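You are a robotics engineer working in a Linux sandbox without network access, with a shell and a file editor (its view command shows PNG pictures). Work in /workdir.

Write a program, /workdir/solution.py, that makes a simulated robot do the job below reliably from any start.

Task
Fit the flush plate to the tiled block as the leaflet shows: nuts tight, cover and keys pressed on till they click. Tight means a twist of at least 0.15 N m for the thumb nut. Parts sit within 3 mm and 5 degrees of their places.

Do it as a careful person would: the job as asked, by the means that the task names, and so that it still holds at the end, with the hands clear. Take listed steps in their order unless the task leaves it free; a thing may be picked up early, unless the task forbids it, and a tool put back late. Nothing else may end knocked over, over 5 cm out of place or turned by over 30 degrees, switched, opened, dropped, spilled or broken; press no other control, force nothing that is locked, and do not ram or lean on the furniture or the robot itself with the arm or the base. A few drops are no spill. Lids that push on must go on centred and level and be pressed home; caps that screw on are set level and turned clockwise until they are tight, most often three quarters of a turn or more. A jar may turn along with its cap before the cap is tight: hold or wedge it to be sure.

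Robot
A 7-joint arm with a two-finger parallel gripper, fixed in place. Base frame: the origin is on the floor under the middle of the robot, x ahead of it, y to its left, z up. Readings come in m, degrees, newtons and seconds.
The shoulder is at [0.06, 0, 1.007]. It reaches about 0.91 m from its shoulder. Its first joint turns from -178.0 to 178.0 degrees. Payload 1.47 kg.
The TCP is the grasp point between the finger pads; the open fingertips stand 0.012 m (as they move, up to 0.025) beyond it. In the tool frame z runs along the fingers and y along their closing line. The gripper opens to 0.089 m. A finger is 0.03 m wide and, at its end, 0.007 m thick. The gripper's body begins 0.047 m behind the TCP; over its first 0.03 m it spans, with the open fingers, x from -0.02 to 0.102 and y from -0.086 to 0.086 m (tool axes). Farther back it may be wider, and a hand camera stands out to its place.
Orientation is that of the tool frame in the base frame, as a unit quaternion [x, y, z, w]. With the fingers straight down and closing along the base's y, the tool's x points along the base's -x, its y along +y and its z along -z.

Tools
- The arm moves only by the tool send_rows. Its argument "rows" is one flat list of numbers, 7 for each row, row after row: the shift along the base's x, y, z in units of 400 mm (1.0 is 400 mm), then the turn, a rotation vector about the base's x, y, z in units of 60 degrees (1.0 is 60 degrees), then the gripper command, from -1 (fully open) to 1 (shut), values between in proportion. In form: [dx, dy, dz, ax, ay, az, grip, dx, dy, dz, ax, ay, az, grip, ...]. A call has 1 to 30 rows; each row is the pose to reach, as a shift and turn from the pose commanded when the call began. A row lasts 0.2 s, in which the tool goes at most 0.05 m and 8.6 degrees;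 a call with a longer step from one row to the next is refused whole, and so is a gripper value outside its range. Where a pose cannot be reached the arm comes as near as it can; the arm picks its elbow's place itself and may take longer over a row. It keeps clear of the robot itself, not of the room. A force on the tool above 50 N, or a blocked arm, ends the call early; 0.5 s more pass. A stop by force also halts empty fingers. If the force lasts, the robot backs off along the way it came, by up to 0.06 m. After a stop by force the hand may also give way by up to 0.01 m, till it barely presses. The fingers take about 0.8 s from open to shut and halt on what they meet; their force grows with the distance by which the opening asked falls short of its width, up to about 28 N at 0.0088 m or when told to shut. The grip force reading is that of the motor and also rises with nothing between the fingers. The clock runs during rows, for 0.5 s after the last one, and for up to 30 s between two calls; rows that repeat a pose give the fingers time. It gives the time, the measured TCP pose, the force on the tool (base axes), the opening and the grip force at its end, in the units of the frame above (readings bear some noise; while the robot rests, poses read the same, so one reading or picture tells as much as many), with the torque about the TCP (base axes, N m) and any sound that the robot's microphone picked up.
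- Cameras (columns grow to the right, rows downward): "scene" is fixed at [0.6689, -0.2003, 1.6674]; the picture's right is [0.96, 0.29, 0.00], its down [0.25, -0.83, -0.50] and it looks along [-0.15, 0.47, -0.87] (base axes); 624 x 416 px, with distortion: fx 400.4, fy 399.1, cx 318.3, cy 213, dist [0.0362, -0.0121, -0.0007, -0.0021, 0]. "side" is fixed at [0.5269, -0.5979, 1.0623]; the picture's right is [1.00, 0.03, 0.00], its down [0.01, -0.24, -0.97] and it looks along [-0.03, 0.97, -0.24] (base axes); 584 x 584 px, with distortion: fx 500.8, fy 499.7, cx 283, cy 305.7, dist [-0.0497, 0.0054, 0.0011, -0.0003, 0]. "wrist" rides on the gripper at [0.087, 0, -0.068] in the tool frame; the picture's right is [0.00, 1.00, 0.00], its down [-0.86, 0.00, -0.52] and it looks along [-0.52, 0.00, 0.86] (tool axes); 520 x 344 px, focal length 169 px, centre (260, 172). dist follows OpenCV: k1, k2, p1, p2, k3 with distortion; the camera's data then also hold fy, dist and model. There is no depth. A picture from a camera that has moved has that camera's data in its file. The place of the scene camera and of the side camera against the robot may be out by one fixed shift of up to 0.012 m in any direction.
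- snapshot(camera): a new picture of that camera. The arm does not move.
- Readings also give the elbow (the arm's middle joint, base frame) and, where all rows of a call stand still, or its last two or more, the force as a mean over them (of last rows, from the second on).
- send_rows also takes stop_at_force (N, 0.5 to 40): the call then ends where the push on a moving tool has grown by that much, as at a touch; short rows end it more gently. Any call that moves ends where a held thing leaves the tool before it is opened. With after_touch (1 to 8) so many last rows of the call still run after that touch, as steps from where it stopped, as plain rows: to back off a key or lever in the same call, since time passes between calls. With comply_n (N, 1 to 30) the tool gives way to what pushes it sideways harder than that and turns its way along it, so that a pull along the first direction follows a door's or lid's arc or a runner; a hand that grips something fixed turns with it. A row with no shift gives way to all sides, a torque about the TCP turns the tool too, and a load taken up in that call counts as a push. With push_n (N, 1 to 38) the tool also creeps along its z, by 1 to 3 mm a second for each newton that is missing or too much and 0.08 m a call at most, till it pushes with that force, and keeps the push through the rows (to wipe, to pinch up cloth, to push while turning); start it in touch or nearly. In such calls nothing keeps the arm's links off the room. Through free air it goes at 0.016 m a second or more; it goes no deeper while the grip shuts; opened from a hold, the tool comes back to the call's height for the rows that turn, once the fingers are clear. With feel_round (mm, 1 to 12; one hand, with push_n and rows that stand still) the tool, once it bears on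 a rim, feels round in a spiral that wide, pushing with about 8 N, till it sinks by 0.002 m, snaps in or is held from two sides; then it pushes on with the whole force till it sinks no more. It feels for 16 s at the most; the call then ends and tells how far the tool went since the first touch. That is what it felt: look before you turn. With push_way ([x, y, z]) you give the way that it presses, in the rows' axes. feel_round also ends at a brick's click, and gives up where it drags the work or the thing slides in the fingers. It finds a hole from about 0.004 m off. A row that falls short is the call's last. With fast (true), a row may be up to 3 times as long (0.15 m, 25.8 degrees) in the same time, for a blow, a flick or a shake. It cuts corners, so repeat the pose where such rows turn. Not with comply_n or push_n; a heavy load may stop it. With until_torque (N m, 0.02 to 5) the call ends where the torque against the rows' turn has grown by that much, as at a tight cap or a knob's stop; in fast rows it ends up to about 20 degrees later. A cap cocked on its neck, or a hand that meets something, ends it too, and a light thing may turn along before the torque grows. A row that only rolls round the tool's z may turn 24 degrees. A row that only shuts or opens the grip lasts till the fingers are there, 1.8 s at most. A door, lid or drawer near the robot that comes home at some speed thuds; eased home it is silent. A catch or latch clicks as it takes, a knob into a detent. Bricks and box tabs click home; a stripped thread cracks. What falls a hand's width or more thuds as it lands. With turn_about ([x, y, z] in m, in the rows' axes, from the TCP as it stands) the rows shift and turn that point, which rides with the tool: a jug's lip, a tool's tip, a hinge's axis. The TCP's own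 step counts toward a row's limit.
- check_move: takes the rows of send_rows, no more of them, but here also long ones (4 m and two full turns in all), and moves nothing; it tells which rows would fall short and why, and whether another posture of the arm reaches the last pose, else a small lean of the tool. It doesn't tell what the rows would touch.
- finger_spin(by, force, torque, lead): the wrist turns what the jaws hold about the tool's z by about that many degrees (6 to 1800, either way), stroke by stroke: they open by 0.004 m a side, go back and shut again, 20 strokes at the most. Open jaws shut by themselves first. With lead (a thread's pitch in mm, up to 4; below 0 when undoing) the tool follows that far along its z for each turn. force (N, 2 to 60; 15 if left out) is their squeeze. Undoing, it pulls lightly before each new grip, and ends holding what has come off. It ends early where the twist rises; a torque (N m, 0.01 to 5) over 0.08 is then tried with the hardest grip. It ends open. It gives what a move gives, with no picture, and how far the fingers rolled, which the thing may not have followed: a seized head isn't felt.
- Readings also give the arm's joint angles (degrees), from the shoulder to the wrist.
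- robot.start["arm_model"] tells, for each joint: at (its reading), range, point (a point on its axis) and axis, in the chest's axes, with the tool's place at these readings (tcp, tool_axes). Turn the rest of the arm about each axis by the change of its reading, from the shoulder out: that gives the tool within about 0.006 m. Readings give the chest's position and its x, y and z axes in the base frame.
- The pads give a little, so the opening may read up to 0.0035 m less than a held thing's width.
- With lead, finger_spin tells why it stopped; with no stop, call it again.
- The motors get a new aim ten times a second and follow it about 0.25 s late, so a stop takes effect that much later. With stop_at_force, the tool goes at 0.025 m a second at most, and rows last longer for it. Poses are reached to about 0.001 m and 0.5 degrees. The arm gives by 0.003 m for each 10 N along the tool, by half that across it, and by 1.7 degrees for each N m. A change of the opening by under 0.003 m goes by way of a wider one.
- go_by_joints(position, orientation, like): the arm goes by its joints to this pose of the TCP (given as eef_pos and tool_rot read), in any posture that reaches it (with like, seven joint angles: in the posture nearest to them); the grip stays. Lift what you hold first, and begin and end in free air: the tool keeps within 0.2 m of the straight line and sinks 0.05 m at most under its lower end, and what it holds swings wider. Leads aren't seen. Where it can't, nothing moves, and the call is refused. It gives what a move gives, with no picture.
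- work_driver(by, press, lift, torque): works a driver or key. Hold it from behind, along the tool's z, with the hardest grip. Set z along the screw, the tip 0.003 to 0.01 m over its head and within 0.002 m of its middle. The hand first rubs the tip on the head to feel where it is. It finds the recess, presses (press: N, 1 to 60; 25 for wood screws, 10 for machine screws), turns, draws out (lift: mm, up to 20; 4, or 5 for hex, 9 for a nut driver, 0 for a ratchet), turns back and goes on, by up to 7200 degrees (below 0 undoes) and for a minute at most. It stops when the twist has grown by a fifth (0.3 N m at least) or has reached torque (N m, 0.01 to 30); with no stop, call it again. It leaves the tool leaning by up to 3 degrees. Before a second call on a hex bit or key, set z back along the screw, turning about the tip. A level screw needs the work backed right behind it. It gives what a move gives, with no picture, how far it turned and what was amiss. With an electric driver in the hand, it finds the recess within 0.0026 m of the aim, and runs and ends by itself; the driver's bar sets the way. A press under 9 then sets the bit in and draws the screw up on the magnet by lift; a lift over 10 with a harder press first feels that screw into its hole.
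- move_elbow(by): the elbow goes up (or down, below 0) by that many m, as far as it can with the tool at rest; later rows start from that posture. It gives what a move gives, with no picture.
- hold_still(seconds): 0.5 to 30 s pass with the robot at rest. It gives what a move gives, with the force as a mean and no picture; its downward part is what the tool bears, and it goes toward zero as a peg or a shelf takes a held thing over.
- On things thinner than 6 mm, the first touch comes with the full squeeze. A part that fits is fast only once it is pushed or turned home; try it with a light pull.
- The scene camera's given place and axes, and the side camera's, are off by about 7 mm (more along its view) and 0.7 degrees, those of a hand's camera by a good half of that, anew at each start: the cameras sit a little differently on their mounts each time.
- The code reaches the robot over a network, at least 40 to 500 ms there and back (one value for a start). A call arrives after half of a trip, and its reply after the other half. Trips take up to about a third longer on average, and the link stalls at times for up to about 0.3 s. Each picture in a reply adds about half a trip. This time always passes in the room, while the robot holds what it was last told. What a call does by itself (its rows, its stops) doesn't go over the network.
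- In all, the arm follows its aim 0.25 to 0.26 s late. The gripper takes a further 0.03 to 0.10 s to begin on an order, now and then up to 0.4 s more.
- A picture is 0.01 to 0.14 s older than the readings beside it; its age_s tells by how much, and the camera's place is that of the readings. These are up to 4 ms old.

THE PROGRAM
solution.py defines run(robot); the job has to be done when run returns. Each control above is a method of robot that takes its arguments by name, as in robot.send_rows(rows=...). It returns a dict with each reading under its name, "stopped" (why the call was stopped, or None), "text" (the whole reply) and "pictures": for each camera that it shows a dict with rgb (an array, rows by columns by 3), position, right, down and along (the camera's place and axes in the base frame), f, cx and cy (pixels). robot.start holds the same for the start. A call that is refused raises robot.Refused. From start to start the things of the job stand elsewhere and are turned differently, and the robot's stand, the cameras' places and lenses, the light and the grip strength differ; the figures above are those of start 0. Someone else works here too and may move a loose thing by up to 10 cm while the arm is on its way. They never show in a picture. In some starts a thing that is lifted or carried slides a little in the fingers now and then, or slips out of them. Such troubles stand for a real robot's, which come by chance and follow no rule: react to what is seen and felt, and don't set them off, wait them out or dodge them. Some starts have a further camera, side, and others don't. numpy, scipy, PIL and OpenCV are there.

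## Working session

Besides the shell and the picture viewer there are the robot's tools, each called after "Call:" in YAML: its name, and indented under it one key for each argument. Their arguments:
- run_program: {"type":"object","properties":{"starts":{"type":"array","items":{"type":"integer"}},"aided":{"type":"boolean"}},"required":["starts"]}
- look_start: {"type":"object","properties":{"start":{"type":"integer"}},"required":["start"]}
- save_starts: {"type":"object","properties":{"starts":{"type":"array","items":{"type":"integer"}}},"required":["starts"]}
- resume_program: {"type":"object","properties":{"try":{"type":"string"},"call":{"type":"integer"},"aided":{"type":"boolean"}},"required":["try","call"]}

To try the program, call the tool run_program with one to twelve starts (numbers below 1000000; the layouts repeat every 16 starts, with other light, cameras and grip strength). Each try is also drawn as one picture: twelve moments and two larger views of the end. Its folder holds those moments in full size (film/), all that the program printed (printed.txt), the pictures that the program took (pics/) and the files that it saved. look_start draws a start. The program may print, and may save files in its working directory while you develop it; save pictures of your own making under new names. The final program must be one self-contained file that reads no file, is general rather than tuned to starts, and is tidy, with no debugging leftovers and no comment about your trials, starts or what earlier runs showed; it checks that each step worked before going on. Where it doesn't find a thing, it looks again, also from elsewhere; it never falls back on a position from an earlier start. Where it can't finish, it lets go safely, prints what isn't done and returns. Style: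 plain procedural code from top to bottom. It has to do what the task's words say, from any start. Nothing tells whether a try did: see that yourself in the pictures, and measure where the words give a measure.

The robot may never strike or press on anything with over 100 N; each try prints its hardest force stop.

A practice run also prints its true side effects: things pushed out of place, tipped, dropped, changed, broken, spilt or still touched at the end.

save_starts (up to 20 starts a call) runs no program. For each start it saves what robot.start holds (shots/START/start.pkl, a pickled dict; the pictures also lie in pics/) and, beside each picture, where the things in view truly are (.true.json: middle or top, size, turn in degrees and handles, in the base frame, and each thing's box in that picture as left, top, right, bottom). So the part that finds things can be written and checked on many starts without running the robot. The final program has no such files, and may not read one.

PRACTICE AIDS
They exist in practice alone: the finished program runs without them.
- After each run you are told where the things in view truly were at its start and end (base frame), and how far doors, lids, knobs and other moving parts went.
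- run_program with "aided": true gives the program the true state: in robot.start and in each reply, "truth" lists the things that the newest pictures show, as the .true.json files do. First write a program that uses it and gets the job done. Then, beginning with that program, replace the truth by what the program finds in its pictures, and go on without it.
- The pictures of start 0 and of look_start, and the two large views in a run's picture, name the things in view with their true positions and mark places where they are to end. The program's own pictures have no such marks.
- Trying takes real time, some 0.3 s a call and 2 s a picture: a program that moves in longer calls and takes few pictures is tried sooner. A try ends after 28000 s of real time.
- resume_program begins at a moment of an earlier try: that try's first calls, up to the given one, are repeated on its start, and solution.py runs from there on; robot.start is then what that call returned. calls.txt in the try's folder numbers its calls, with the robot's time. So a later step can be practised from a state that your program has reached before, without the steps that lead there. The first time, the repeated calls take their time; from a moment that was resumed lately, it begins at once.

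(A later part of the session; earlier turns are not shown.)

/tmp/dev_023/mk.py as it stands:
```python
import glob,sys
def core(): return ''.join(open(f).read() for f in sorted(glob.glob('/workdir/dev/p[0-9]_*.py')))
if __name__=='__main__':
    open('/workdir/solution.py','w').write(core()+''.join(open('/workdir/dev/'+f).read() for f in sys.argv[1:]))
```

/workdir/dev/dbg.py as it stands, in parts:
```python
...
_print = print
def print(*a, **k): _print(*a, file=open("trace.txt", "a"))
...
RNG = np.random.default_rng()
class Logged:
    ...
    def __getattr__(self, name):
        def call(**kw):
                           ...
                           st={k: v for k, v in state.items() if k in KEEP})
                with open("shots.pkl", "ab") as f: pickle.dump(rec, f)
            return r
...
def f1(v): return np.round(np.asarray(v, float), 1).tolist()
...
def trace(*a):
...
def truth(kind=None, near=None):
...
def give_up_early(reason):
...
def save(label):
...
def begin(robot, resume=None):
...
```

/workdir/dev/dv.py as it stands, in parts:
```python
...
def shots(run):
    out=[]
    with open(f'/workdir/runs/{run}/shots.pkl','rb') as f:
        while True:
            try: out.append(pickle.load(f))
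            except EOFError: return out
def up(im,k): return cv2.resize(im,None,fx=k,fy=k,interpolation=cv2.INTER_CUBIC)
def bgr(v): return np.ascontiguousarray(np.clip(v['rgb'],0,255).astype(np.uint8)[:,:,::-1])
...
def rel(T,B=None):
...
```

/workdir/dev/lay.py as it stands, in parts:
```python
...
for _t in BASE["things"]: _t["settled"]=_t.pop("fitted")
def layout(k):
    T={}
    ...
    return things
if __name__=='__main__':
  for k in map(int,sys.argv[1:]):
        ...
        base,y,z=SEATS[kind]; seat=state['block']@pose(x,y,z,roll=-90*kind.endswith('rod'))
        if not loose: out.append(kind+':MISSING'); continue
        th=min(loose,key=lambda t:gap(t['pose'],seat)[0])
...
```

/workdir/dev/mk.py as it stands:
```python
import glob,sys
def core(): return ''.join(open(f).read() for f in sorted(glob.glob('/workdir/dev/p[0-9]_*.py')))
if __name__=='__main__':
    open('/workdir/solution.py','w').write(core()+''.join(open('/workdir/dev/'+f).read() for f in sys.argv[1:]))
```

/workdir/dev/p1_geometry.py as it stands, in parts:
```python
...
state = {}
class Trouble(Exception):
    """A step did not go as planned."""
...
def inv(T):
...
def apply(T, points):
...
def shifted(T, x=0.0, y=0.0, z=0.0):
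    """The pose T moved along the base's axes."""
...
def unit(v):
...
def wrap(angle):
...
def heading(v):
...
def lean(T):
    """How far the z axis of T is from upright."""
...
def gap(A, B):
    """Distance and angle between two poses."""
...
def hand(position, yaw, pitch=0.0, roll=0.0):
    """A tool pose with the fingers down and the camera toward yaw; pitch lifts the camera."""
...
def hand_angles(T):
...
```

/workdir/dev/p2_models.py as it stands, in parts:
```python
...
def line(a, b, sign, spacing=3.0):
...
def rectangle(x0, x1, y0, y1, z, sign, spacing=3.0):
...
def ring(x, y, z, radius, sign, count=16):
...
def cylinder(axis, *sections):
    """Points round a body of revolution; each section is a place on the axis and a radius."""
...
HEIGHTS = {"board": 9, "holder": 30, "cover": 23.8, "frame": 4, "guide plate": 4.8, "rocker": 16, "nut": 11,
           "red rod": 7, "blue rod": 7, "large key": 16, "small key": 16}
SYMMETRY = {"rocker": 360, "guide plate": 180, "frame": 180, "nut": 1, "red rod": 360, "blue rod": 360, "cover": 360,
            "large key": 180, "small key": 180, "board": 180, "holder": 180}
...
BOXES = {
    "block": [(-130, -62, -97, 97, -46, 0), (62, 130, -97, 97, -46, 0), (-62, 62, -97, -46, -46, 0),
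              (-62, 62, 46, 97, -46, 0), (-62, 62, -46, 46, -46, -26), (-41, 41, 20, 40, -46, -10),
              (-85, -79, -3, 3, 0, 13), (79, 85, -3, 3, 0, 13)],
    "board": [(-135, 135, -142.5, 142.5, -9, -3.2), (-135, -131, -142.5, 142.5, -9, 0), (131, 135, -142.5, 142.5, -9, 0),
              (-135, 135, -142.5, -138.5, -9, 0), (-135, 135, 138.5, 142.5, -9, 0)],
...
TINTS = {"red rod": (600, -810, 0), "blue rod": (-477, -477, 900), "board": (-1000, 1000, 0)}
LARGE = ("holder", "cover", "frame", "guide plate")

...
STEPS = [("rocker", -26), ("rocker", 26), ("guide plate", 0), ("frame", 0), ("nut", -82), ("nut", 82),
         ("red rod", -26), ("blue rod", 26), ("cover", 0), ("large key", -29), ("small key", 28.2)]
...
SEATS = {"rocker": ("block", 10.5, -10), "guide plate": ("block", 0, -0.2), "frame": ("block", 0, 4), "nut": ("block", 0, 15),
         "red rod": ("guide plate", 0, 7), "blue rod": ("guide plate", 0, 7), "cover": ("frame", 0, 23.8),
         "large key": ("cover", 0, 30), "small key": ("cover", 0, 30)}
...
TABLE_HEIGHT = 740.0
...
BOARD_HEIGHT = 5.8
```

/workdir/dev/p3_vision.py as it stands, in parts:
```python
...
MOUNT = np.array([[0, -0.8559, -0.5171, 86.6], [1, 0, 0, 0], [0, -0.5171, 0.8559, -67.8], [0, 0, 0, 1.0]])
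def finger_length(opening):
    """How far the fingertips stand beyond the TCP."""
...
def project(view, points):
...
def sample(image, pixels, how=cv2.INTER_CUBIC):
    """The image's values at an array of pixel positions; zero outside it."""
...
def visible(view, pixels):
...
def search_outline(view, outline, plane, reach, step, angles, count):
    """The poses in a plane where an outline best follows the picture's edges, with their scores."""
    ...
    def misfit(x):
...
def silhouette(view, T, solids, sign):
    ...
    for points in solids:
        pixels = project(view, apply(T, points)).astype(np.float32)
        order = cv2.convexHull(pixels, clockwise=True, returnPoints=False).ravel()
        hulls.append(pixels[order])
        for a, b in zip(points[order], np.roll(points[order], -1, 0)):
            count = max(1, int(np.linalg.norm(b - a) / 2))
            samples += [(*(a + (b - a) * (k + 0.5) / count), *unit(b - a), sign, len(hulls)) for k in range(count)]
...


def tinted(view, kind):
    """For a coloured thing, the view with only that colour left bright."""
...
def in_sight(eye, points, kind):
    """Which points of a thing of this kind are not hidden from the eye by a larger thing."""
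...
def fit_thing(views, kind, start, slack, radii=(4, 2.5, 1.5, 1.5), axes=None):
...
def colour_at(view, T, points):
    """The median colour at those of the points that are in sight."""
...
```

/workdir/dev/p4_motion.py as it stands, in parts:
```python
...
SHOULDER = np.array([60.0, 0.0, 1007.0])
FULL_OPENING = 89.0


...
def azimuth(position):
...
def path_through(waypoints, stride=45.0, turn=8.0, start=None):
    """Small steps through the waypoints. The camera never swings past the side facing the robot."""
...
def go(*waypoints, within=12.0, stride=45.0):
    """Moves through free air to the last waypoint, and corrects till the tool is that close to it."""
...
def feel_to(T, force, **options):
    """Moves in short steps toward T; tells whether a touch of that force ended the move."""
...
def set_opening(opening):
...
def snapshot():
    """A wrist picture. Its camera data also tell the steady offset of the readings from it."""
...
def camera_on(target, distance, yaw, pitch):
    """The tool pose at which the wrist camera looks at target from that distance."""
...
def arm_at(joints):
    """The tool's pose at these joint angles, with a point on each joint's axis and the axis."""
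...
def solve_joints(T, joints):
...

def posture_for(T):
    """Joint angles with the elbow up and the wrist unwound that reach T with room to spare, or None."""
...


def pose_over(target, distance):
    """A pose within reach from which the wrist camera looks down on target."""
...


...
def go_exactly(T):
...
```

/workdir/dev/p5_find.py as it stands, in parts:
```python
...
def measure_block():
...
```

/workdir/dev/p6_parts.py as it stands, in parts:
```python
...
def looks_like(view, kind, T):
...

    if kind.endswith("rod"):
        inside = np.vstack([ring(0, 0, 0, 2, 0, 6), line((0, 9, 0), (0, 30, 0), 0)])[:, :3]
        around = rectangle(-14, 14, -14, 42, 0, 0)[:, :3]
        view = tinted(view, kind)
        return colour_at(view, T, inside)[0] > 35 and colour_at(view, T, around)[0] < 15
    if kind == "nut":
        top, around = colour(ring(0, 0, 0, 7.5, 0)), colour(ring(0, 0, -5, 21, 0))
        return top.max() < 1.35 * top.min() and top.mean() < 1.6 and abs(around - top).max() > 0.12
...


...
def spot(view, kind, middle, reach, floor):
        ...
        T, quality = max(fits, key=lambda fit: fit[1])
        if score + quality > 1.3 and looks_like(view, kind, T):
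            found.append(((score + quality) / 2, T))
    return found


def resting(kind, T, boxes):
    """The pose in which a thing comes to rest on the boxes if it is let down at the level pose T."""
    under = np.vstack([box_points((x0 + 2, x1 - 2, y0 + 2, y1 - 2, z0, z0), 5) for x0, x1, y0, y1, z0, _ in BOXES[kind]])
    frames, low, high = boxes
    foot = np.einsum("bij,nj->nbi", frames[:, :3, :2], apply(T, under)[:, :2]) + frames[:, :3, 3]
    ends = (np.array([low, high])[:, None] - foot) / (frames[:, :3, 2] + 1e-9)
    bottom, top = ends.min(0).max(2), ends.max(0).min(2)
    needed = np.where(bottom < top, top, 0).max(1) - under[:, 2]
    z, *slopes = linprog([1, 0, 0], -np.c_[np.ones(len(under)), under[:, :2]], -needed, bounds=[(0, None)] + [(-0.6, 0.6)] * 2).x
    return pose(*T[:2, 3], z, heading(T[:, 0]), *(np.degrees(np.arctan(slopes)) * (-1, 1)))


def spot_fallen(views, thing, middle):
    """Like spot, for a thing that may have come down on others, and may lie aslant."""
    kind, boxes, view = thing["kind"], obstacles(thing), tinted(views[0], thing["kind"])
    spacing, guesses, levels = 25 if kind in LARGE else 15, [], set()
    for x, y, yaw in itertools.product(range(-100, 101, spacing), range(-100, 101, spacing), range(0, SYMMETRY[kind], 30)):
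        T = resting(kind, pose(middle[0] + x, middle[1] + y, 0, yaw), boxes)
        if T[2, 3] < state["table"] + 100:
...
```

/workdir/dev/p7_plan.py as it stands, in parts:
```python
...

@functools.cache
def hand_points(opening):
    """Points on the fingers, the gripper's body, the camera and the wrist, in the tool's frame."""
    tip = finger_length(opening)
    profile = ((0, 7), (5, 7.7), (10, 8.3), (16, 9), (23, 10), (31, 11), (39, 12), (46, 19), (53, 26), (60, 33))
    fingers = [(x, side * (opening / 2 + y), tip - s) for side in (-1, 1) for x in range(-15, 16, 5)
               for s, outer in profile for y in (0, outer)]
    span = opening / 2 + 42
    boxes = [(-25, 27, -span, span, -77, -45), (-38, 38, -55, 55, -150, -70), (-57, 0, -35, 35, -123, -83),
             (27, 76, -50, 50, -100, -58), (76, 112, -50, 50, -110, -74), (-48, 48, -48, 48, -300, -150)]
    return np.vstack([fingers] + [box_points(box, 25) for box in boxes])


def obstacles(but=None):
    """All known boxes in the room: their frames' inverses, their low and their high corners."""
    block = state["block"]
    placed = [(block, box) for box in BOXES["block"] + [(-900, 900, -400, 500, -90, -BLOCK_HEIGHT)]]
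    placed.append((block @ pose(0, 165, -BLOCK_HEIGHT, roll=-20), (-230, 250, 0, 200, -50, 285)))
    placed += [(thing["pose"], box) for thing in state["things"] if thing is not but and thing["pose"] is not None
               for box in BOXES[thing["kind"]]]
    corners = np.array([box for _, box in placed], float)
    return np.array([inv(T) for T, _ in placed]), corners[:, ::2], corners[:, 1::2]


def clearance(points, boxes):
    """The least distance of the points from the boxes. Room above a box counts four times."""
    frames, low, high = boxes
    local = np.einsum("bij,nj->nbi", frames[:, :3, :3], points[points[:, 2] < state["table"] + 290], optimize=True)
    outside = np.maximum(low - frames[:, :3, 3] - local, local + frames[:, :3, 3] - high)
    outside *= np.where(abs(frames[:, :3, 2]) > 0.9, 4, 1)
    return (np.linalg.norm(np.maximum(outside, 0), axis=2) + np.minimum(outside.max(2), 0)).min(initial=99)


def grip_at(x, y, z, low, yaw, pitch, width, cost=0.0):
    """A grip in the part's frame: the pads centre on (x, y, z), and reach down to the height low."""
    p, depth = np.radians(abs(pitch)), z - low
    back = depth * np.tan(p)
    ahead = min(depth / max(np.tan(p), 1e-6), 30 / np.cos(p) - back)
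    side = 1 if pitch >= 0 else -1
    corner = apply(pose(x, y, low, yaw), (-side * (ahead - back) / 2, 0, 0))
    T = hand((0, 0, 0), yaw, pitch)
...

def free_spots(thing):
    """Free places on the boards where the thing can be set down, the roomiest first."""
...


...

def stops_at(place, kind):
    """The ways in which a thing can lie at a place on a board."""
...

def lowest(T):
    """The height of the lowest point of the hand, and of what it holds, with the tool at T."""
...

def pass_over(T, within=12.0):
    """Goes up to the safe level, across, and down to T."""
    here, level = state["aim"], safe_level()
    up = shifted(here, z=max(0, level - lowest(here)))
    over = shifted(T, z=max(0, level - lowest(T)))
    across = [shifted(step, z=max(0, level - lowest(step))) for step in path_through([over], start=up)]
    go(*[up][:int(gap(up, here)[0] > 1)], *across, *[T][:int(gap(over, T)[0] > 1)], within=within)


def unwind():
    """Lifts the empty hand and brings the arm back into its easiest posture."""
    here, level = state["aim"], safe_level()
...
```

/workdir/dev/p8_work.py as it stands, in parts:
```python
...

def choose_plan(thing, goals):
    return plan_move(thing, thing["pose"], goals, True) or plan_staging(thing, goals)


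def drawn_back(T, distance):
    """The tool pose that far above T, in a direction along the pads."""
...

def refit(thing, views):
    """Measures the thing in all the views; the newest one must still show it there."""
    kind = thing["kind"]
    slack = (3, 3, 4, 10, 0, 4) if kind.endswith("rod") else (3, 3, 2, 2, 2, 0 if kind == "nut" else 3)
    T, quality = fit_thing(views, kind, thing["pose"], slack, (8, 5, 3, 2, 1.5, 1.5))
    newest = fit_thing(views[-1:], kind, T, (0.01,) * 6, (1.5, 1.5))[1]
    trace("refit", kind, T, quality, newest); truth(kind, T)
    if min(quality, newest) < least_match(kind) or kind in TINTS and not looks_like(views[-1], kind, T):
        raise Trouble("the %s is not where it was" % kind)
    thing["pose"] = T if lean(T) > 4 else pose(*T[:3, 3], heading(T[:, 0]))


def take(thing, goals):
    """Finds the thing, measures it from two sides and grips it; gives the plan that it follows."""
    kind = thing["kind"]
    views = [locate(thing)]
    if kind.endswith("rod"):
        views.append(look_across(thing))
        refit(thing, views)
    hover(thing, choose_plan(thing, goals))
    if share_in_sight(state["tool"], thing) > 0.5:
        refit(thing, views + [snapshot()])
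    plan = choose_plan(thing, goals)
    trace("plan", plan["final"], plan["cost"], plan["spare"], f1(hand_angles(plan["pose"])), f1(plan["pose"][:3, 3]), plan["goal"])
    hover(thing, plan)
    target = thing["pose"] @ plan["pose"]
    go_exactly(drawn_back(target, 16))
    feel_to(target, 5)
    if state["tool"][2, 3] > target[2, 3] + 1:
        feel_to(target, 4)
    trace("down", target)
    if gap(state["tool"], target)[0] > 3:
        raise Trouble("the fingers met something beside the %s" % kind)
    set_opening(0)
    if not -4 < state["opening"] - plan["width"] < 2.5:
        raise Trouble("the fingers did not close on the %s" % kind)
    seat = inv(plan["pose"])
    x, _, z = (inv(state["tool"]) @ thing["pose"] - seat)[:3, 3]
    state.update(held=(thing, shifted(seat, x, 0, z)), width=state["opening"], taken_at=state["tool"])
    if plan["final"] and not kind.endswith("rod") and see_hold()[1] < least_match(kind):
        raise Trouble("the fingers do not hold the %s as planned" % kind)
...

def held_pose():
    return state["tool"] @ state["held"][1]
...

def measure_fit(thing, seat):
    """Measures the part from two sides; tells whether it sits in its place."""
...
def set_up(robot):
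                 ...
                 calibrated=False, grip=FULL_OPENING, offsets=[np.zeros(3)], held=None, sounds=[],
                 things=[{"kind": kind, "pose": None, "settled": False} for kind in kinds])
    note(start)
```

```bash
cd /workdir/dev; mkdir -p old; cp p[0-9]_*.py old/
python3 - <<'E'
import re
def sub(f,a,b,n=1):
    s=open(f).read(); assert s.count(a)>=1,(f,a); 
    assert n!=1 or s.count(a)==1,(f,a,s.count(a))
    open(f,'w').write(s.replace(a,b))
def between(f,a,b,new):
    s=open(f).read(); i=s.index(a); j=s.index(b,i); open(f,'w').write(s[:i]+new+s[j:])

between('p7_plan.py','@functools.cache\ndef grips_for','def free_spots','''@functools.cache
def fitting_grips(kind):
    """The ways to hold a part so that it can be fitted."""
    pitches = (0, 10, -10, 18, -18)
    if kind == "rocker":
        return [grip_at(0, y, z, low, yaw, pitch, 16, abs(y + 9) / 10 + z / 1.5 + 3.4) for yaw in (90, -90) for pitch in pitches
                for y in (-9, -13) for z, low in ((-5, -13), (-1, -6))]
    if kind == "guide plate":
        return [grip_at(0, 0, 8, 1.6, yaw, pitch, 10) for yaw in (90, -90) for pitch in pitches]
    if kind == "frame":
        return [grip_at(0, y, 8, 1.6, yaw, pitch, 12) for y in (-49, 49) for yaw in (0, 180) for pitch in pitches]
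    if kind == "cover":
        return [grip_at(3.1, 0, -4, -9, yaw, pitch, 11.8) for yaw in (90, -90) for pitch in pitches]
    if kind == "nut":
        return [grip_at(0, 0, -3, -9, yaw, 0, 24) for yaw in range(0, 360, 15)]
    if kind.endswith("key"):
        across = 51 if kind == "large key" else 37
        return [grip_at(0, 0, -2, -6, yaw, 0, 64 if yaw % 180 == 0 else across, 1) for yaw in (0, 90, 180, -90)]
    lying = [grip_at(0, -5 if pitch > -20 else 0, 0, -5.5, -90, pitch, 14, abs(pitch + 18) / 4) for pitch in (-12, -18, -24, -30)]
    hanging = [grip_at(0, 0, 3, -3, yaw, 0, 14) for yaw in range(0, 360, 45)]
    return lying + [dict(grip, pose=pose(roll=90) @ grip["pose"]) for grip in hanging]


@functools.cache
def surface(kind):
    """Points all over a part."""
    if kind == "nut":
        return cylinder(2, *[(z, 12) for z in range(-11, 1)])
    if kind.endswith("rod"):
        return cylinder(1, (-7, 5.8), *[(y, 7) for y in np.linspace(-5.8, 7, 8)], *[(y, 3) for y in range(9, 34, 2)])
    return np.vstack([box_points(box, 20 if kind in LARGE else 2.5) for box in BOXES[kind]])


def pinch(x, y, z):
    """For points in tool axes about the fingertips: their middle and width between the pads, and how unsafe that hold is."""
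    inner, outer = ((abs(x) < 15 + 1.5 * margin) & (z < margin) for margin in (-1, 1))
    low, high = y[inner].min(), y[inner].max()
    width = np.ptp(y[outer])
    sides = [np.c_[x, z][inner & near] for near in (y < low + 0.4, y > high - 0.4)]
    first, last = np.max([side.min(0) for side in sides], 0), np.min([side.max(0) for side in sides], 0)
    wedge, skew = width - (high - low), np.linalg.norm(np.maximum(first - last, 0)) / width
    return (y[outer].min() + y[outer].max()) / 2, width, 3 * wedge + 15 * skew + abs(first[0] + last[0]) / 8


def moving_grips(thing):
    """The ways to get hold of a small part as it lies, if only to move it to a better place."""
    T = thing["pose"]
    points, grips = surface(thing["kind"]) @ T[:3, :3].T, []
    yaws = np.r_[heading(T[:, 0]) + np.arange(0, 360, 15), heading(state["block"][:, 0]) + np.arange(0, 360, 90)]
    for yaw, (pitch, roll) in itertools.product(yaws, ((0, 0), (18, 0), (-18, 0), (36, 0), (0, 15), (0, -15))):
        axes = hand(T[:3, 3], yaw, pitch, roll)
        x, y, z = (points @ axes[:3, :3]).T
        for aside, depth in itertools.product(np.arange(x.min() - 8, x.max() + 9, 3), (3.5, 4.5, 7, 11)):
            tip = z[abs(x - aside) < 13].min() + depth
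            middle, width, risk = pinch(x - aside, y, z - tip)
            if 5 < width < 76 and risk < 14:
                grips.append({"pose": inv(T) @ axes @ pose(aside, middle, tip - finger_length(width)), "width": round(width),
                              "cost": risk + 20 / depth + abs(pitch) / 8 + abs(roll) / 4 + abs(aside) / 12})
    return grips


def posture_cost(T, width, gaps, boxes):
    """How awkward it is to have the hand at T, and the best of these gaps between pad and part."""
    turned = abs(wrap(hand_angles(T)[0] - azimuth(T[:3, 3])))
    costs = [(np.inf, 0)]
    for spare in gaps if turned < 160 else ():
        room = clearance(apply(T, hand_points(width + 2 * spare)), boxes)
        if room < 1:
            break
        costs.append((12 / min(room, 6) + 6 / spare + (turned / 90) ** 2, spare))
    return min(costs)


def usable(thing, start, grips):
    """The best of the grips for which the hand has room and reach. Those like a failed one cost more."""
    def cost(grip):
        gaps = [gap(grip["pose"], failed) for failed in thing["failed"]]
        return grip["cost"] + 8 * sum(distance < 8 and angle < 20 for distance, angle in gaps)

    boxes, found = obstacles(thing), []
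    for grip in sorted(grips, key=cost):
        there, spare = posture_cost(start @ grip["pose"], grip["width"], (2.5, 4, 6), boxes)
        if there < np.inf and posture_for(start @ grip["pose"]) is not None:
            found.append(dict(grip, cost=cost(grip) + there, spare=spare))
            if len(found) == 80:
                break
    return found


def plan_move(thing, grips, goals):
    """The best of the grips together with a goal that the thing can be brought to, or None."""
    boxes = obstacles(thing)
    options = [dict(grip, goal=goal, cost=grip["cost"] + extra + posture_cost(goal @ grip["pose"], grip["width"], (2,), boxes)[0])
               for grip in grips for goal, extra in goals]
    for option in sorted(options, key=lambda option: option["cost"]):
        if option["cost"] < np.inf and posture_for(option["goal"] @ option["pose"]) is not None:
            return option
    return None


def plan_fitting(thing, start, goals):
    return plan_move(thing, usable(thing, start, fitting_grips(thing["kind"])), goals)


''')
between('p7_plan.py','def stops_at','def lowest','''def stops_at(place, thing, goals):
    """The poses at a place on a board from which the thing, once let go, can be fitted; each with a cost."""
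    floor, stops = state["table"] + BOARD_HEIGHT, []
    slopes = np.clip(Rotation.from_matrix(thing["pose"][:3, :3]).as_euler("ZYX", degrees=True)[1:], -30, 30)
    for yaw in azimuth(place) + np.arange(0, 360, 45):
        onward = plan_fitting(thing, pose(*place[:2], floor + HEIGHTS[thing["kind"]], yaw), goals)
        if onward:
            T = pose(*place[:2], 0, yaw, *slopes)
            stops.append((shifted(T, z=floor + 2 - apply(T, surface(thing["kind"]))[:, 2].min()), onward["cost"]))
    return stops


def plan_staging(thing, goals):
    """A move to a free spot from which the thing can then be taken to one of the goals, or None."""
    kind = thing["kind"]
    grips = usable(thing, thing["pose"], fitting_grips(kind) if kind in LARGE else moving_grips(thing))
    for place in free_spots(thing)[:40:8] if grips else ():
        plan = plan_move(thing, grips, stops_at(place, thing, goals))
        if plan:
            return plan
    return None


def choose_plan(thing, goals):
    """A plan to fit the thing at once or, where that is too awkward, to move it to a free spot first."""
    direct = plan_fitting(thing, thing["pose"], goals)
    staging = None if direct and direct["cost"] < 45 else plan_staging(thing, goals)
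    if not direct and not staging:
        raise Trouble("there is no way to grip the %s" % thing["kind"])
    return dict(staging or direct, final=not staging)


''')
sub('p7_plan.py','''def pass_over(T, within=12.0):
    """Goes up to the safe level, across, and down to T."""
    here, level = state["aim"], safe_level()
    up = shifted(here, z=max(0, level - lowest(here)))
    over = shifted(T, z=max(0, level - lowest(T)))
    across = [shifted(step, z=max(0, level - lowest(step))) for step in path_through([over], start=up)]
    go(*[up][:int(gap(up, here)[0] > 1)], *across, *[T][:int(gap(over, T)[0] > 1)], within=within)
''','''def pass_over(T, within=12.0):
    """Goes up to the safe level, across, and down to T; gently with a rod, which rolls far if it falls."""
    def raised(step):
        return within_reach(shifted(step, z=max(0, level - lowest(step))))

    here, level = state["aim"], safe_level()
    stride = 20.0 if state["held"] and state["held"][0]["kind"].endswith("rod") else 45.0
    up, over = raised(here), raised(T)
    across = [raised(step) for step in path_through([over], stride - 3, start=up)]
    go(*[up][:int(gap(up, here)[0] > 1)], *across, *[T][:int(gap(over, T)[0] > 1)], within=within, stride=stride)
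''')
sub('p4_motion.py','''def pose_over(target, distance):''','''def within_reach(T):
    """The pose T, drawn toward the robot as far as needed to keep the arm from being stretched."""
    for _ in range(3):
        x, y, z = apply(inv(T), SHOULDER)
        excess = np.hypot(np.hypot(x, y) - WRIST[0], z + WRIST[1]) - 642
        T = shifted(T, *(-max(excess, 0) * unit(T[:2, 3] - SHOULDER[:2])))
    return T


def pose_over(target, distance):''')
sub('p4_motion.py','FULL_OPENING = 89.0\n','WRIST = (76.0, 247.0)  # how far the wrist is beside the tool\'s axis and behind the TCP\nFULL_OPENING = 89.0\n')
sub('p8_work.py','''def choose_plan(thing, goals):
    return plan_move(thing, thing["pose"], goals, True) or plan_staging(thing, goals)


''','')
sub('p8_work.py','{"kind": kind, "pose": None, "settled": False}','{"kind": kind, "pose": None, "settled": False, "failed": []}')
E
sed -i 's/^def layout(k):/def layout_old(k):/' lay.py; cat > lay4.py <<'E'
from dv import *
import copy
BASE=pickle.load(open(glob.glob('/workdir/runs/025_start48/state_step0*')[0],'rb'))
LAY=pickle.load(open('/workdir/dev/layouts.pkl','rb'))
def layout(k):
    B,things=copy.deepcopy(LAY[k]); state.update(BASE); state.update(block=B,things=things,table=740.,held=None)
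    for t in things: t['failed']=[]
    return things
def seat(kind,x): return state['block']@pose(x,SEATS[kind][1],SEATS[kind][2],roll=-90*kind.endswith('rod'))
def upto(things,i):
    for k,x in STEPS[:i]:
        t=[t for t in things if t['kind']==k and not t['settled']]
        if t: t[0].update(settled=True,pose=seat(k,x))
def desc(th,p):
    T=th['pose']@p['pose']; a=hand_angles(inv(state['block'])@T)
    return '%s%.0f'%('' if p['final'] else 'S',p['cost'])+('' if p['final'] else '(w%d sp%.0f ypr%s tip%s)'%(p['width'],p['spare'],np.round(a).astype(int).tolist(),np.round(apply(inv(th['pose'])@T,(0,0,finger_length(p['width']))),0).astype(int).tolist())).replace(' ',' ').replace(', ',',')
if __name__=='__main__':
  for k in map(int,sys.argv[1:]):
    things=layout(k); out=[]
    for kind,x in STEPS:
        loose=[t for t in things if t['kind']==kind and not t['settled']]; S=seat(kind,x)
        if not loose: out.append(kind+':MISSING'); continue
        th=min(loose,key=lambda t:gap(t['pose'],S)[0]); t0=time.time()
        try: r=desc(th,choose_plan(th,goals_for(kind,S)))
        except Trouble: r='FAIL%s'%(rel(th['pose']),)
        out.append(kind[:3]+':'+r+('(%.0fs)'%(time.time()-t0) if time.time()-t0>3 else ''))
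        th.update(pose=S,settled=True)
    print(k,*out,flush=True)
E
export OMP_NUM_THREADS=1 OPENBLAS_NUM_THREADS=1; (python3 lay4.py 0 1 2 3 4 5 6 7 > /tmp/o1 2>&1 &  python3 lay4.py 8 9 10 11 12 13 14 15 > /tmp/o2 2>&1; wait); cat /tmp/o1 /tmp/o2
```

```text
Traceback (most recent call last):
  File "/workdir/dev/lay4.py", line 21, in <module>
    loose=[t for t in things if t['kind']==kind and not t['settled']]; S=seat(kind,x)
                                                        ~^^^^^^^^^^^
KeyError: 'settled'
Traceback (most recent call last):
  File "/workdir/dev/lay4.py", line 21, in <module>
    loose=[t for t in things if t['kind']==kind and not t['settled']]; S=seat(kind,x)
                                                        ~^^^^^^^^^^^
KeyError: 'settled'
```

```bash
cd /workdir/dev; sed -i "s/for t in things: t\['failed'\]=\[\]/for t in things: t.update(failed=[],settled=False)/" lay4.py
export OMP_NUM_THREADS=1 OPENBLAS_NUM_THREADS=1; (python3 lay4.py 0 1 2 3 4 5 6 7 > /tmp/o1 2>&1 &  python3 lay4.py 8 9 10 11 12 13 14 15 > /tmp/o2 2>&1; wait); cat /tmp/o1 /tmp/o2
```

```text
0 roc:10 roc:10 gui:8 fra:9 nut:8 nut:S26(w24 sp6 ypr[0,36,0] tip[1,6,1])(31s) red:19 blu:18 cov:9 lar:11 sma:11
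1 roc:10 roc:14 gui:8 fra:9 nut:8 nut:8 red:17 blu:19 cov:9 lar:10 sma:S23(w74 sp6 ypr[7,18,0] tip[1,0,-6])(11s)
2 roc:10 roc:9 gui:8 fra:9 nut:8 nut:S21(w24 sp6 ypr[90,0,0] tip[2,-5,-7])(7s) red:S29(w41 sp6 ypr[19,0,0] tip[-4,14,-4])(5s) blu:17 cov:9 lar:10 sma:11
3 roc:9 roc:14 gui:8 fra:9 nut:8 nut:8 red:S30(w40 sp6 ypr[5,-18,0] tip[0,13,0])(6s) blu:S27(w40 sp6 ypr[14,0,0] tip[0,13,-4])(5s) cov:9 lar:11 sma:11
4 roc:9 roc:9 gui:8 fra:9 nut:8 nut:S24(w24 sp6 ypr[0,18,0] tip[0,-8,-3])(15s) red:S31(w14 sp6 ypr[-31,18,0] tip[0,-2,-2])(8s) blu:18 cov:9 lar:11 sma:11
5 roc:S21(w16 sp6 ypr[81,0,0] tip[0,-2,-11])(5s) roc:9 gui:8 fra:9 nut:S19(w24 sp6 ypr[38,0,0] tip[-1,1,-7])(5s) nut:8 red:S28(w40 sp6 ypr[119,0,0] tip[0,13,-4])(3s) blu:18 cov:9 lar:11 sma:12
6 roc:10 roc:9 gui:8 fra:9 nut:S22(w24 sp6 ypr[53,18,0] tip[-2,0,-3])(15s) nut:8 red:19 blu:S31(w14 sp6 ypr[64,0,0] tip[0,-6,-4])(4s) cov:9 lar:11 sma:11
7 roc:11 roc:10 gui:8 fra:9 nut:S24(w24 sp6 ypr[51,36,0] tip[4,2,-2])(49s) nut:8 red:17 blu:18 cov:9 lar:11 sma:10
8 roc:11 roc:11 gui:8 fra:9 nut:8 nut:8 red:S42(w18 sp6 ypr[6,0,0] tip[-10,-6,4])(12s) blu:S32(w41 sp6 ypr[76,0,0] tip[13,16,-4])(6s) cov:9 lar:10 sma:10
9 roc:S20(w59 sp6 ypr[162,0,0] tip[1,0,-11])(5s) roc:11 gui:8 fra:9 nut:13 nut:8 red:S28(w41 sp6 ypr[90,0,0] tip[-1,13,-4])(4s) blu:19 cov:9 lar:11 sma:11
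10 roc:9 roc:11 gui:8 fra:9 nut:17 nut:8 red:17 blu:18 cov:9 lar:11 sma:S23(w64 sp6 ypr[66,18,0] tip[2,0,-7])(9s)
11 roc:9 roc:13 gui:8 fra:9 nut:8 nut:8 red:18 blu:S32(w40 sp4 ypr[16,18,0] tip[-3,13,-1])(4s) cov:9 lar:11 sma:10
12 roc:12 roc:9 gui:8 fra:9 nut:8 nut:S28(w24 sp6 ypr[148,36,0] tip[0,0,0])(16s) red:S30(w14 sp6 ypr[47,18,0] tip[0,-2,-2])(11s) blu:S27(w14 sp6 ypr[44,0,0] tip[0,-1,-4])(5s) cov:9 lar:11 sma:11
13 roc:11 roc:9 gui:8 fra:10 nut:S24(w24 sp6 ypr[48,36,0] tip[-1,4,-2])(56s) nut:8 red:S31(w14 sp6 ypr[-173,0,0] tip[0,11,-1])(6s) blu:S40(w41 sp6 ypr[160,-18,0] tip[-15,17,4])(11s) cov:9 lar:10 sma:11
14 roc:9 roc:11 gui:8 fra:9 nut:S24(w24 sp6 ypr[0,18,0] tip[-8,3,-3])(15s) nut:S24(w24 sp6 ypr[41,36,0] tip[5,0,-2])(61s) red:S30(w14 sp6 ypr[37,0,0] tip[0,0,-4])(4s) blu:S34(w14 sp4 ypr[151,0,0] tip[0,14,-4])(5s) cov:10 lar:10 sma:10
15 roc:12 roc:12 gui:8 fra:9 nut:S19(w24 sp6 ypr[56,0,0] tip[0,-1,-7])(6s) nut:8 red:S28(w40 sp6 ypr[142,0,0] tip[0,13,-4])(4s) blu:S29(w40 sp6 ypr[122,0,0] tip[0,13,-4])(4s) cov:9 lar:S23(w51 sp6 ypr[70,18,0] tip[0,1,-7])(10s) sma:11
```

```bash
cd /workdir/dev; cat > ed.py <<'E'
def sub(f,a,b,n=1):
    s=open(f).read(); assert s.count(a)>=1,(f,a)
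    assert n!=1 or s.count(a)==1,(f,a,s.count(a))
    open(f,'w').write(s.replace(a,b))
def between(f,a,b,new):
    s=open(f).read(); i=s.index(a); j=s.index(b,i) if b else len(s); open(f,'w').write(s[:i]+new+s[j:])
E
python3 - <<'E'
from ed import *
between('p4_motion.py','def posture_for(T)','def pose_over','''def stretch(T):
    """How far the wrist is from the shoulder, at the least, with the tool at T."""
    x, y, z = apply(inv(T), SHOULDER)
    return np.hypot(np.hypot(x, y) - WRIST[0], z + WRIST[1])


def within_reach(T):
    """The pose T, drawn toward the robot as far as needed to keep the arm from being stretched."""
    for _ in range(3):
        T = shifted(T, *(min(LONGEST_STRETCH - stretch(T), 0) * unit(T[:2, 3] - SHOULDER[:2])))
    return T


def posture_for(T):
    """Joint angles with the elbow up and the wrist unwound that reach T with room to spare, or None."""
    outward = azimuth(T[:3, 3])
    low, high = np.array(state["arm"]["range"]).T
    for bend in (50.0, -40.0) if stretch(T) < LONGEST_STRETCH else ():
        joints = solve_joints(T, np.array([outward, 25, 0, 110, 0, bend, -wrap(hand_angles(T)[0] - outward)]))
        if joints is not None and (joints > low + 15).all() and (joints < high - 15).all() and abs(joints[4]) < 80:
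            wrist = arm_at(joints)[1][5]
            if 190 < np.linalg.norm(wrist - SHOULDER) < LONGEST_STRETCH and wrist[2] > TABLE_HEIGHT + 85:
                return joints
    return None


''')
sub('p4_motion.py','FULL_OPENING = 89.0\n','LONGEST_STRETCH = 642.0\nFULL_OPENING = 89.0\n')
sub('p7_plan.py','"cost": risk + 20 / depth + abs(pitch) / 8','"cost": risk + 20 / depth + width / 9 + abs(pitch) / 8')
sub('p7_plan.py','''        there, spare = posture_cost(start @ grip["pose"], grip["width"], (2.5, 4, 6), boxes)
        if there < np.inf and posture_for(start @ grip["pose"]) is not None:''','''        T = start @ grip["pose"]
        there, spare = posture_cost(T, grip["width"], (2.5, 4, 6), boxes)
        if there < np.inf and posture_for(T) is not None:''')
sub('p7_plan.py','for spare in gaps if turned < 160 else ():','for spare in gaps if turned < 160 and stretch(T) < LONGEST_STRETCH else ():')
sub('p7_plan.py','len(found) == 80','len(found) == 60')
sub('p7_plan.py','''    for yaw in azimuth(place) + np.arange(0, 360, 45):
        onward = plan_fitting(thing, pose(*place[:2], floor + HEIGHTS[thing["kind"]], yaw), goals)
''','''    for yaw in azimuth(place) + np.arange(0, 360, 45):
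        if yaw - azimuth(place) < SYMMETRY[thing["kind"]] or SYMMETRY[thing["kind"]] > 1:
            onward = plan_fitting(thing, pose(*place[:2], floor + HEIGHTS[thing["kind"]], yaw), goals)
''') if 0 else None
E
export OMP_NUM_THREADS=1 OPENBLAS_NUM_THREADS=1; (python3 lay4.py 0 2 3 7 8 > /tmp/o1 2>&1 &  python3 lay4.py 9 12 13 14 15 > /tmp/o2 2>&1; wait); cat /tmp/o1 /tmp/o2 | sed -E 's/ (roc|gui|fra|nut|cov|lar|sma|red|blu):[0-9]+//g'
```

```text
0 nut:S29(w24 sp6 ypr[0,36,0] tip[1,6,1])(6s)
2 nut:S24(w24 sp6 ypr[90,0,0] tip[2,-5,-7])(7s) red:S33(w6 sp6 ypr[124,0,0] tip[0,26,-1])(4s)
3 red:S35(w40 sp6 ypr[5,-18,0] tip[0,13,0])(5s) blu:S31(w6 sp6 ypr[104,0,0] tip[0,26,-4])(4s)
7 nut:S27(w24 sp6 ypr[51,36,0] tip[4,2,-2])(5s)
8 red:S44(w18 sp6 ypr[6,0,0] tip[-10,-6,4])(12s) blu:S36(w6 sp4 ypr[151,0,0] tip[0,35,-1])(5s)
9 roc:S22(w16 sp6 ypr[72,0,0] tip[0,-1,-11])(5s) red:S32(w6 sp4 ypr[14,0,0] tip[0,26,-4])(4s)
12 nut:S31(w24 sp6 ypr[148,36,0] tip[0,0,0])(12s) red:S32(w14 sp6 ypr[47,18,0] tip[0,-2,-2])(4s) blu:S28(w14 sp6 ypr[44,0,0] tip[0,-1,-4])(4s)
13 nut:S27(w24 sp6 ypr[48,36,0] tip[-1,4,-2])(5s) red:S33(w14 sp6 ypr[-173,0,0] tip[0,11,-1])(5s) blu:S45(w16 sp6 ypr[-170,0,0] tip[-16,-4,3])(12s)
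14 nut:S27(w24 sp6 ypr[0,18,0] tip[-8,3,-3])(8s) nut:S27(w24 sp6 ypr[41,36,0] tip[5,0,-2])(5s) red:S32(w14 sp6 ypr[37,0,0] tip[0,0,-4])(4s) blu:S35(w14 sp4 ypr[151,0,0] tip[0,14,-4])(4s)
15 nut:S22(w24 sp6 ypr[56,0,0] tip[0,-1,-7])(5s) red:S30(w14 sp6 ypr[52,0,0] tip[0,0,-4])(3s) blu:S31(w14 sp6 ypr[32,0,0] tip[0,0,-4])(3s) lar:S28(w51 sp6 ypr[70,18,0] tip[0,1,-7])
```

```bash
cd /workdir/dev; python3 - <<'E'
from ed import *
sub('p7_plan.py','3 * wedge + 15 * skew + abs(first[0] + last[0]) / 8','3 * wedge + 15 * skew + ((first[0] + last[0]) / 12) ** 2')
sub('p7_plan.py','risk < 14','risk < 18')
# standing rods
sub('p6_parts.py','''        if score + quality > 1.3 and looks_like(view, kind, T):
            found.append(((score + quality) / 2, T))
    return found

''','''        if score + quality > 1.3 and looks_like(view, kind, T):
            found.append(((score + quality) / 2, T))
    return found + (spot_upright(view, kind, middle, reach) if kind.endswith("rod") else [])


def spot_upright(view, kind, middle, reach):
    """Like spot, for a rod that stands on its head or hangs in a hole."""
    found, eye = [], view["camera"][:3, 3]
    plane = pose(*middle[:2], state["table"] + 25)
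    for _, T in search_outline(tinted(view, kind), ring(0, 0, 0, 7.5, 1, 24), plane, (reach, reach), 1.5, [0], 4):
        ray = [eye + (T[:3, 3] - eye) * (state["table"] + z - eye[2]) / (T[2, 3] - eye[2]) for z in range(78, 0, -2)]
        heads = [(point, 90) for point in ray if 5.5 < point[2] - floor_at(point, kind) <= 7.5]
        heads += [(apply(P, (side * x, 0, 7)), -90) for other, x in HOLES.items() for P in poses_of(other) for side in (-1, 1)]
        for point, roll in heads:
            if min(np.linalg.norm(point - np.array(ray), axis=1)) < 8:
                start = pose(*point[:2], floor_at(point, kind) + 7, roll=roll)
                T, quality = fit_thing([view], kind, start, (4, 4, 0.3, 0, 0, 0), axes=pose(*point))
                trace("upright?", T, quality, looks_like(view, kind, T))
                if quality > 0.65 and looks_like(view, kind, T):
                    found.append((quality - 0.1, T))
    return found

''')
sub('p6_parts.py','''        inside = np.vstack([ring(0, 0, 0, 2, 0, 6), line((0, 9, 0), (0, 30, 0), 0)])[:, :3]
        around = rectangle(-14, 14, -14, 42, 0, 0)[:, :3]
        view = tinted(view, kind)
        return colour_at(view, T, inside)[0] > 35 and colour_at(view, T, around)[0] < 15
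''','''        inside = np.vstack([ring(0, 0, 0, 2, 0, 6), line((0, 9, 0), (0, 30, 0), 0)])[:, :3]
        inside = inside[in_sight(view["camera"][:3, 3], apply(T, inside), kind)]
        around = np.vstack([cylinder(1, (y, 16)) for y in (0, 15, 30)])
        view = tinted(view, kind)
        return colour_at(view, T, inside)[0] > 35 and colour_at(view, T, around)[0] < 15
''')
sub('p3_vision.py','''    pixels = project(view, apply(T, points))
    seen = visible(view, pixels)
    return np.median(sample(view["rgb"], pixels)[seen], 0) + 1 if seen.any() else np.full(3, np.nan)
''','''    pixels = project(view, apply(T, points))
    if len(points) == 0 or not visible(view, pixels).any():
        return np.full(3, np.nan)
    return np.median(sample(view["rgb"], pixels)[visible(view, pixels)], 0) + 1
''')
sub('p2_models.py','LARGE = (','HOLES = {"holder": 20, "guide plate": 26}  # how far from their middles the holes for the rods are\nLARGE = (')
# take
between('p8_work.py','def refit','def held_pose','''def refit(thing, views):
    """Measures the thing in all the views; the newest one must still show it there."""
    kind = thing["kind"]
    slack = (3, 3, 4, 10, 0, 4) if kind.endswith("rod") else (3, 3, 2, 2, 2, 0 if kind == "nut" else 3)
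    T, quality = fit_thing(views, kind, thing["pose"], slack, (8, 5, 3, 2, 1.5, 1.5))
    newest = fit_thing(views[-1:], kind, T, (0.01,) * 6, (1.5, 1.5))[1]
    trace("refit", kind, T, quality, newest, looks_like(views[-1], kind, T)); truth(kind, T)
    if min(quality, newest) < least_match(kind) or kind in TINTS and not looks_like(views[-1], kind, T):
        raise Trouble("the %s is not where it was" % kind)
    if kind.endswith("rod"):
        T[2, 3] = max(T[2, 3], min(floor_at(T[:3, 3], kind) + HEIGHTS[kind], T[2, 3] + 3))
    thing["pose"] = T if lean(T) > 4 else pose(*T[:3, 3], heading(T[:, 0]))


def take(thing, view, goals):
    """Measures the thing from further sides and grips it; gives the plan that it follows."""
    kind, views = thing["kind"], [view]
    if kind.endswith("rod"):
        views.append(look_across(thing))
        refit(thing, views)
    hover(thing, choose_plan(thing, goals))
    if share_in_sight(state["tool"], thing) > 0.5:
        refit(thing, views + [snapshot()])
    plan = choose_plan(thing, goals)
    trace("plan", plan["final"], plan["cost"], plan["width"], plan["spare"], f1(hand_angles(inv(state["block"]) @ thing["pose"] @ plan["pose"])), f1(apply(plan["pose"], (0, 0, finger_length(plan["width"])))), plan["goal"])
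    thing["failed"].append(plan["pose"])
    hover(thing, plan)
    target = thing["pose"] @ plan["pose"]
    go_exactly(drawn_back(target, 16))
    feel_to(target, 5)
    if state["tool"][2, 3] > target[2, 3] + 1:
        feel_to(target, 4)
    trace("down", target)
    if gap(state["tool"], target)[0] > 3:
        raise Trouble("the fingers met something beside the %s" % kind)
    set_opening(0)
    if not (plan["width"] - 4 if plan["final"] else 3.5) < state["opening"] < plan["width"] + (2.5 if plan["final"] else 5):
        raise Trouble("the fingers did not close on the %s" % kind)
    seat = inv(plan["pose"])
    x, _, z = (inv(state["tool"]) @ thing["pose"] - seat)[:3, 3]
    state.update(held=(thing, shifted(seat, x, 0, z)), width=state["opening"], taken_at=state["tool"])
    if plan["final"] and not kind.endswith("rod") and see_hold()[1] < least_match(kind):
        raise Trouble("the fingers do not hold the %s as planned" % kind)
    lift()
    if not still_gripped():
        raise Trouble("the %s slipped out of the fingers" % kind)
    thing["failed"].pop()
    return plan


''')
E
grep -n "lift()" p8_work.py
```

```text
62:    lift()
130:        lift()
181:    lift()
200:    lift()
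```

```bash
cd /workdir/dev; python3 - <<'E'
from ed import *
sub('p8_work.py','''    lift()
    if not still_gripped():
        raise Trouble("the %s slipped out of the fingers" % kind)
    thing["failed"].pop()
    return plan
''','''    if plan["final"]:
        thing["failed"].pop()
    return plan
''')
between('p8_work.py','def measure_fit',None,'''def misfit(thing, seat):
    """How far the part is from its seat: across, upward, and in its angle."""
    kind = thing["kind"]
    off = inv(seat) @ thing["pose"]
    shift = (thing["pose"] - seat)[:3, 3]
    if kind.endswith("rod"):
        angle = np.degrees(np.arccos(np.clip(off[1, 1], -1, 1)))
    else:
        half = SYMMETRY[kind] / 2
        angle = max(lean(off), abs((heading(off[:, 0]) + half) % (2 * half) - half))
    return np.linalg.norm(shift[:2]), shift[2], angle


def measure_fit(thing, seat):
    """Measures the part from two sides; tells whether it sits in its place."""
    kind = thing["kind"]
    views = [snapshot()]
    state["grip"] = FULL_OPENING
    travel(camera_on(seat[:3, 3], 150, azimuth(seat[:3, 3]) + 40, 20))
    views.append(snapshot())
    slack = (2, 4, 2, 0.5, 0, 0.5) if kind.endswith("rod") else (2, 2, 3, 3, 3, 0 if kind == "nut" else 2)
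    fits = [fit_thing(views, kind, start, slack, (5, 3, 2, 1.5, 1.5)) for start in (seat, thing["pose"])]
    thing["pose"], quality = max(fits, key=lambda fit: fit[1])
    across, up, angle = misfit(thing, seat)
    trace("measured", kind, thing["pose"], quality, "off", across, up, angle); truth(kind, seat)
    return quality > 0.5 and np.hypot(across, up) < (2.9 if kind.endswith("rod") else 2.2) and angle < 4


def put_in(kind, goal, seat):
    """Brings the held part to its seat and leaves it there."""
    state["sounds"] = []
    if kind.endswith("rod"):
        insert_rod(goal)
    elif kind != "nut" or np.linalg.norm((held_pose() - seat)[:2, 3]) > 4:
        insert(kind, goal)
    if kind == "nut":
        return screw_down()
    if kind == "cover":
        push(10)
    let_go()


def fit_once(thing, seat):
    """One go at fitting the part; tells whether it then sits in its place."""
    kind, fell = thing["kind"], "way" in thing
    view = locate(thing)
    across, up, angle = misfit(thing, seat)
    if kind == "nut" or not fell or across > 2.5 or up > 6 or angle > 6:
        plan = take(thing, view, goals_for(kind, seat))
        if not plan["final"]:
            set_down(tool_for(plan["goal"]), plan["goal"])
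            thing["failed"] = []
            return False
        put_in(kind, plan["goal"], seat)
    if kind in CLICKING:
        click_on(kind, seat)
    return measure_fit(thing, seat)


def fit_part(kind, x):
    """Does one step of the leaflet, and tries again where something goes wrong."""
    loose = [thing for thing in state["things"] if thing["kind"] == kind and not thing["settled"]]
    thing = min(loose, key=lambda thing: np.inf if thing["pose"] is None else gap(thing["pose"], seat_of(kind, x))[0])
    reason, shaken = "the %s does not sit in its place" % kind, False
    for attempt in range(10):
        try:
            if shaken:
                recover(thing)
                shaken = False
            if attempt in (3, 6):
                recheck_block()
            if fit_once(thing, seat_of(kind, x)):
                thing["settled"] = True
                return
        except (Trouble, state["robot"].Refused) as trouble:
            reason, shaken = str(trouble), True
            trace("TROUBLE", reason); truth(kind); give_up_early(reason)
    raise Trouble(reason)


def set_up(robot):
    start = robot.start
    kinds = ["board", "board", "holder"] + [kind for kind, _ in STEPS]
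    state.update(robot=robot, arm=start["arm_model"], chest=pose(*(1000 * np.array(start["chest position"]))), mount=MOUNT,
                 calibrated=False, grip=FULL_OPENING, offsets=[np.zeros(3)], held=None, sounds=[],
                 things=[{"kind": kind, "pose": None, "settled": False, "failed": []} for kind in kinds])
    note(start)


''')
sub('p2_models.py','LARGE = (','CLICKING = ("cover", "large key", "small key")\nLARGE = (')
sub('dbg.py','''                with open("shots.pkl", "ab") as f: pickle.dump(rec, f)''','''                self.k = getattr(self.__dict__.get("kk"), "real", 0); self.kk = self.k + 1
                with open("shots%02d.pkl" % (self.k // 50), "ab") as f: pickle.dump(rec, f)''')
sub('dv.py','''    with open(f'/workdir/runs/{run}/shots.pkl','rb') as f:
        while True:
            try: out.append(pickle.load(f))
            except EOFError: return out
''','''    for name in sorted(glob.glob(f'/workdir/runs/{run}/shots*.pkl')):
      with open(name,'rb') as f:
        while True:
            try: out.append(pickle.load(f))
            except EOFError: break
    return out
''')
E
cat > x8.py <<'E'
# rod practice: take a rod, leave it somewhere awkward, find it and take it again
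def awkward(thing, mode):
    B = state["block"]; kind = thing["kind"]
    for _ in range(300):
        if mode == "gap":
            T = B @ pose(RNG.uniform(138, 156), RNG.uniform(-90, 100), -24 + RNG.uniform(0, 25), RNG.uniform(0, 360), 0, RNG.uniform(-10, 10))
        elif mode == "stand":
            T = B @ pose(*[(RNG.uniform(138, 152), RNG.uniform(-90, 90)), (RNG.uniform(190, 330), RNG.uniform(-130, -60)), (RNG.uniform(-100, 100), RNG.uniform(-140, -106))][RNG.integers(3)], RNG.uniform(0, 50), RNG.uniform(0, 360), 0, RNG.uniform(-60, -10))
        else:
            H = poses_of("holder")[0] @ pose(20 * RNG.choice([-1, 1]), 0, 7, roll=-90)
            goals = goals_for(kind, H); g = goals[RNG.integers(len(goals))][0]; T = g
        tool = tool_for(T)
        if posture_cost(tool, 14, (3,), obstacles(thing))[0] < np.inf and posture_for(tool) is not None and clearance(apply(T, surface(kind)), obstacles(thing)) > (-99 if mode == "holder" else 1): break
    else:
        raise Trouble("no awkward place")
    lift()
    if mode == "holder":
        travel(shifted(tool, z=30), within=3); go_exactly(shifted(tool, z=22)); feel_to(tool, 3)
    else:
        travel(tool, within=3)
    trace("LEAVE", mode, held_pose())
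    place = held_pose()[:3, 3]; state["held"] = None
    set_opening(26); lift(40)
    thing["way"] = []; thing["pose"] = pose(*place[:2], floor_at(place, kind) + 7)
def run(robot):
    begin(robot)
    res = []
    try:
        trace("block q", measure_block()); survey(); save("step0")
        rods = [t for t in state["things"] if t["kind"].endswith("rod")]
        for cycle, mode in enumerate(MODES):
            thing = rods[cycle % 2 if len(rods) > 1 else 0]; kind = thing["kind"]; state.update(tag=kind, step=cycle); save("c%d" % cycle)
            seat = state["block"] @ pose(26, 0, 7, roll=-90); n = 0; shaken = False
            trace("STEP", cycle, kind, 0)
            try:
                for attempt in range(7):
                    try:
                        if shaken: recover(thing); shaken = False
                        plan = take(thing, locate(thing), goals_for(kind, seat))
                        if plan["final"]:
                            awkward(thing, mode); break
                        set_down(tool_for(plan["goal"]), plan["goal"]); thing["failed"] = []
                    except (Trouble, state["robot"].Refused) as e:
                        shaken = True; n += 1; trace("TROUBLE", str(e)); truth(kind); give_up_early(str(e))
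                else: raise RuntimeError("attempts")
                res.append("%d/%d" % (n, attempt))
            except RuntimeError as e:
                trace("STEPFAIL", cycle, str(e)); res.append("FAIL"); rods.remove(thing)
                if state["held"]: recover(thing)
                if not rods: break
    except Exception:
        print(traceback.format_exc()[-900:]); _print("CRASH", traceback.format_exc()[-200:])
    _print(*res)
MODES = ["gap", "stand", "gap", "holder", "stand", "gap", "gap", "stand", "gap", "gap"]
E
python3 mk.py dbg.py x8.py; cd ..; python3 -c "import solution"
```

```text
(no output)
```

Call:
run_program:
  starts: [56,61,48,49]
  aided: true

```text
start 56: the simulator could not run this start; take another

start 61: the simulator could not run this start; take another

start 48: the simulator could not run this start; take another

start 49: the simulator could not run this start; take another
```

```bash
cd /workdir; ls runs | tail -6; ls -la runs/026* 2>/dev/null | head -30; cat runs/026*/printed.txt 2>/dev/null | head
```

```text
025_start55
025_start56
025_start59
025_start60
025_start61
025_start62
```

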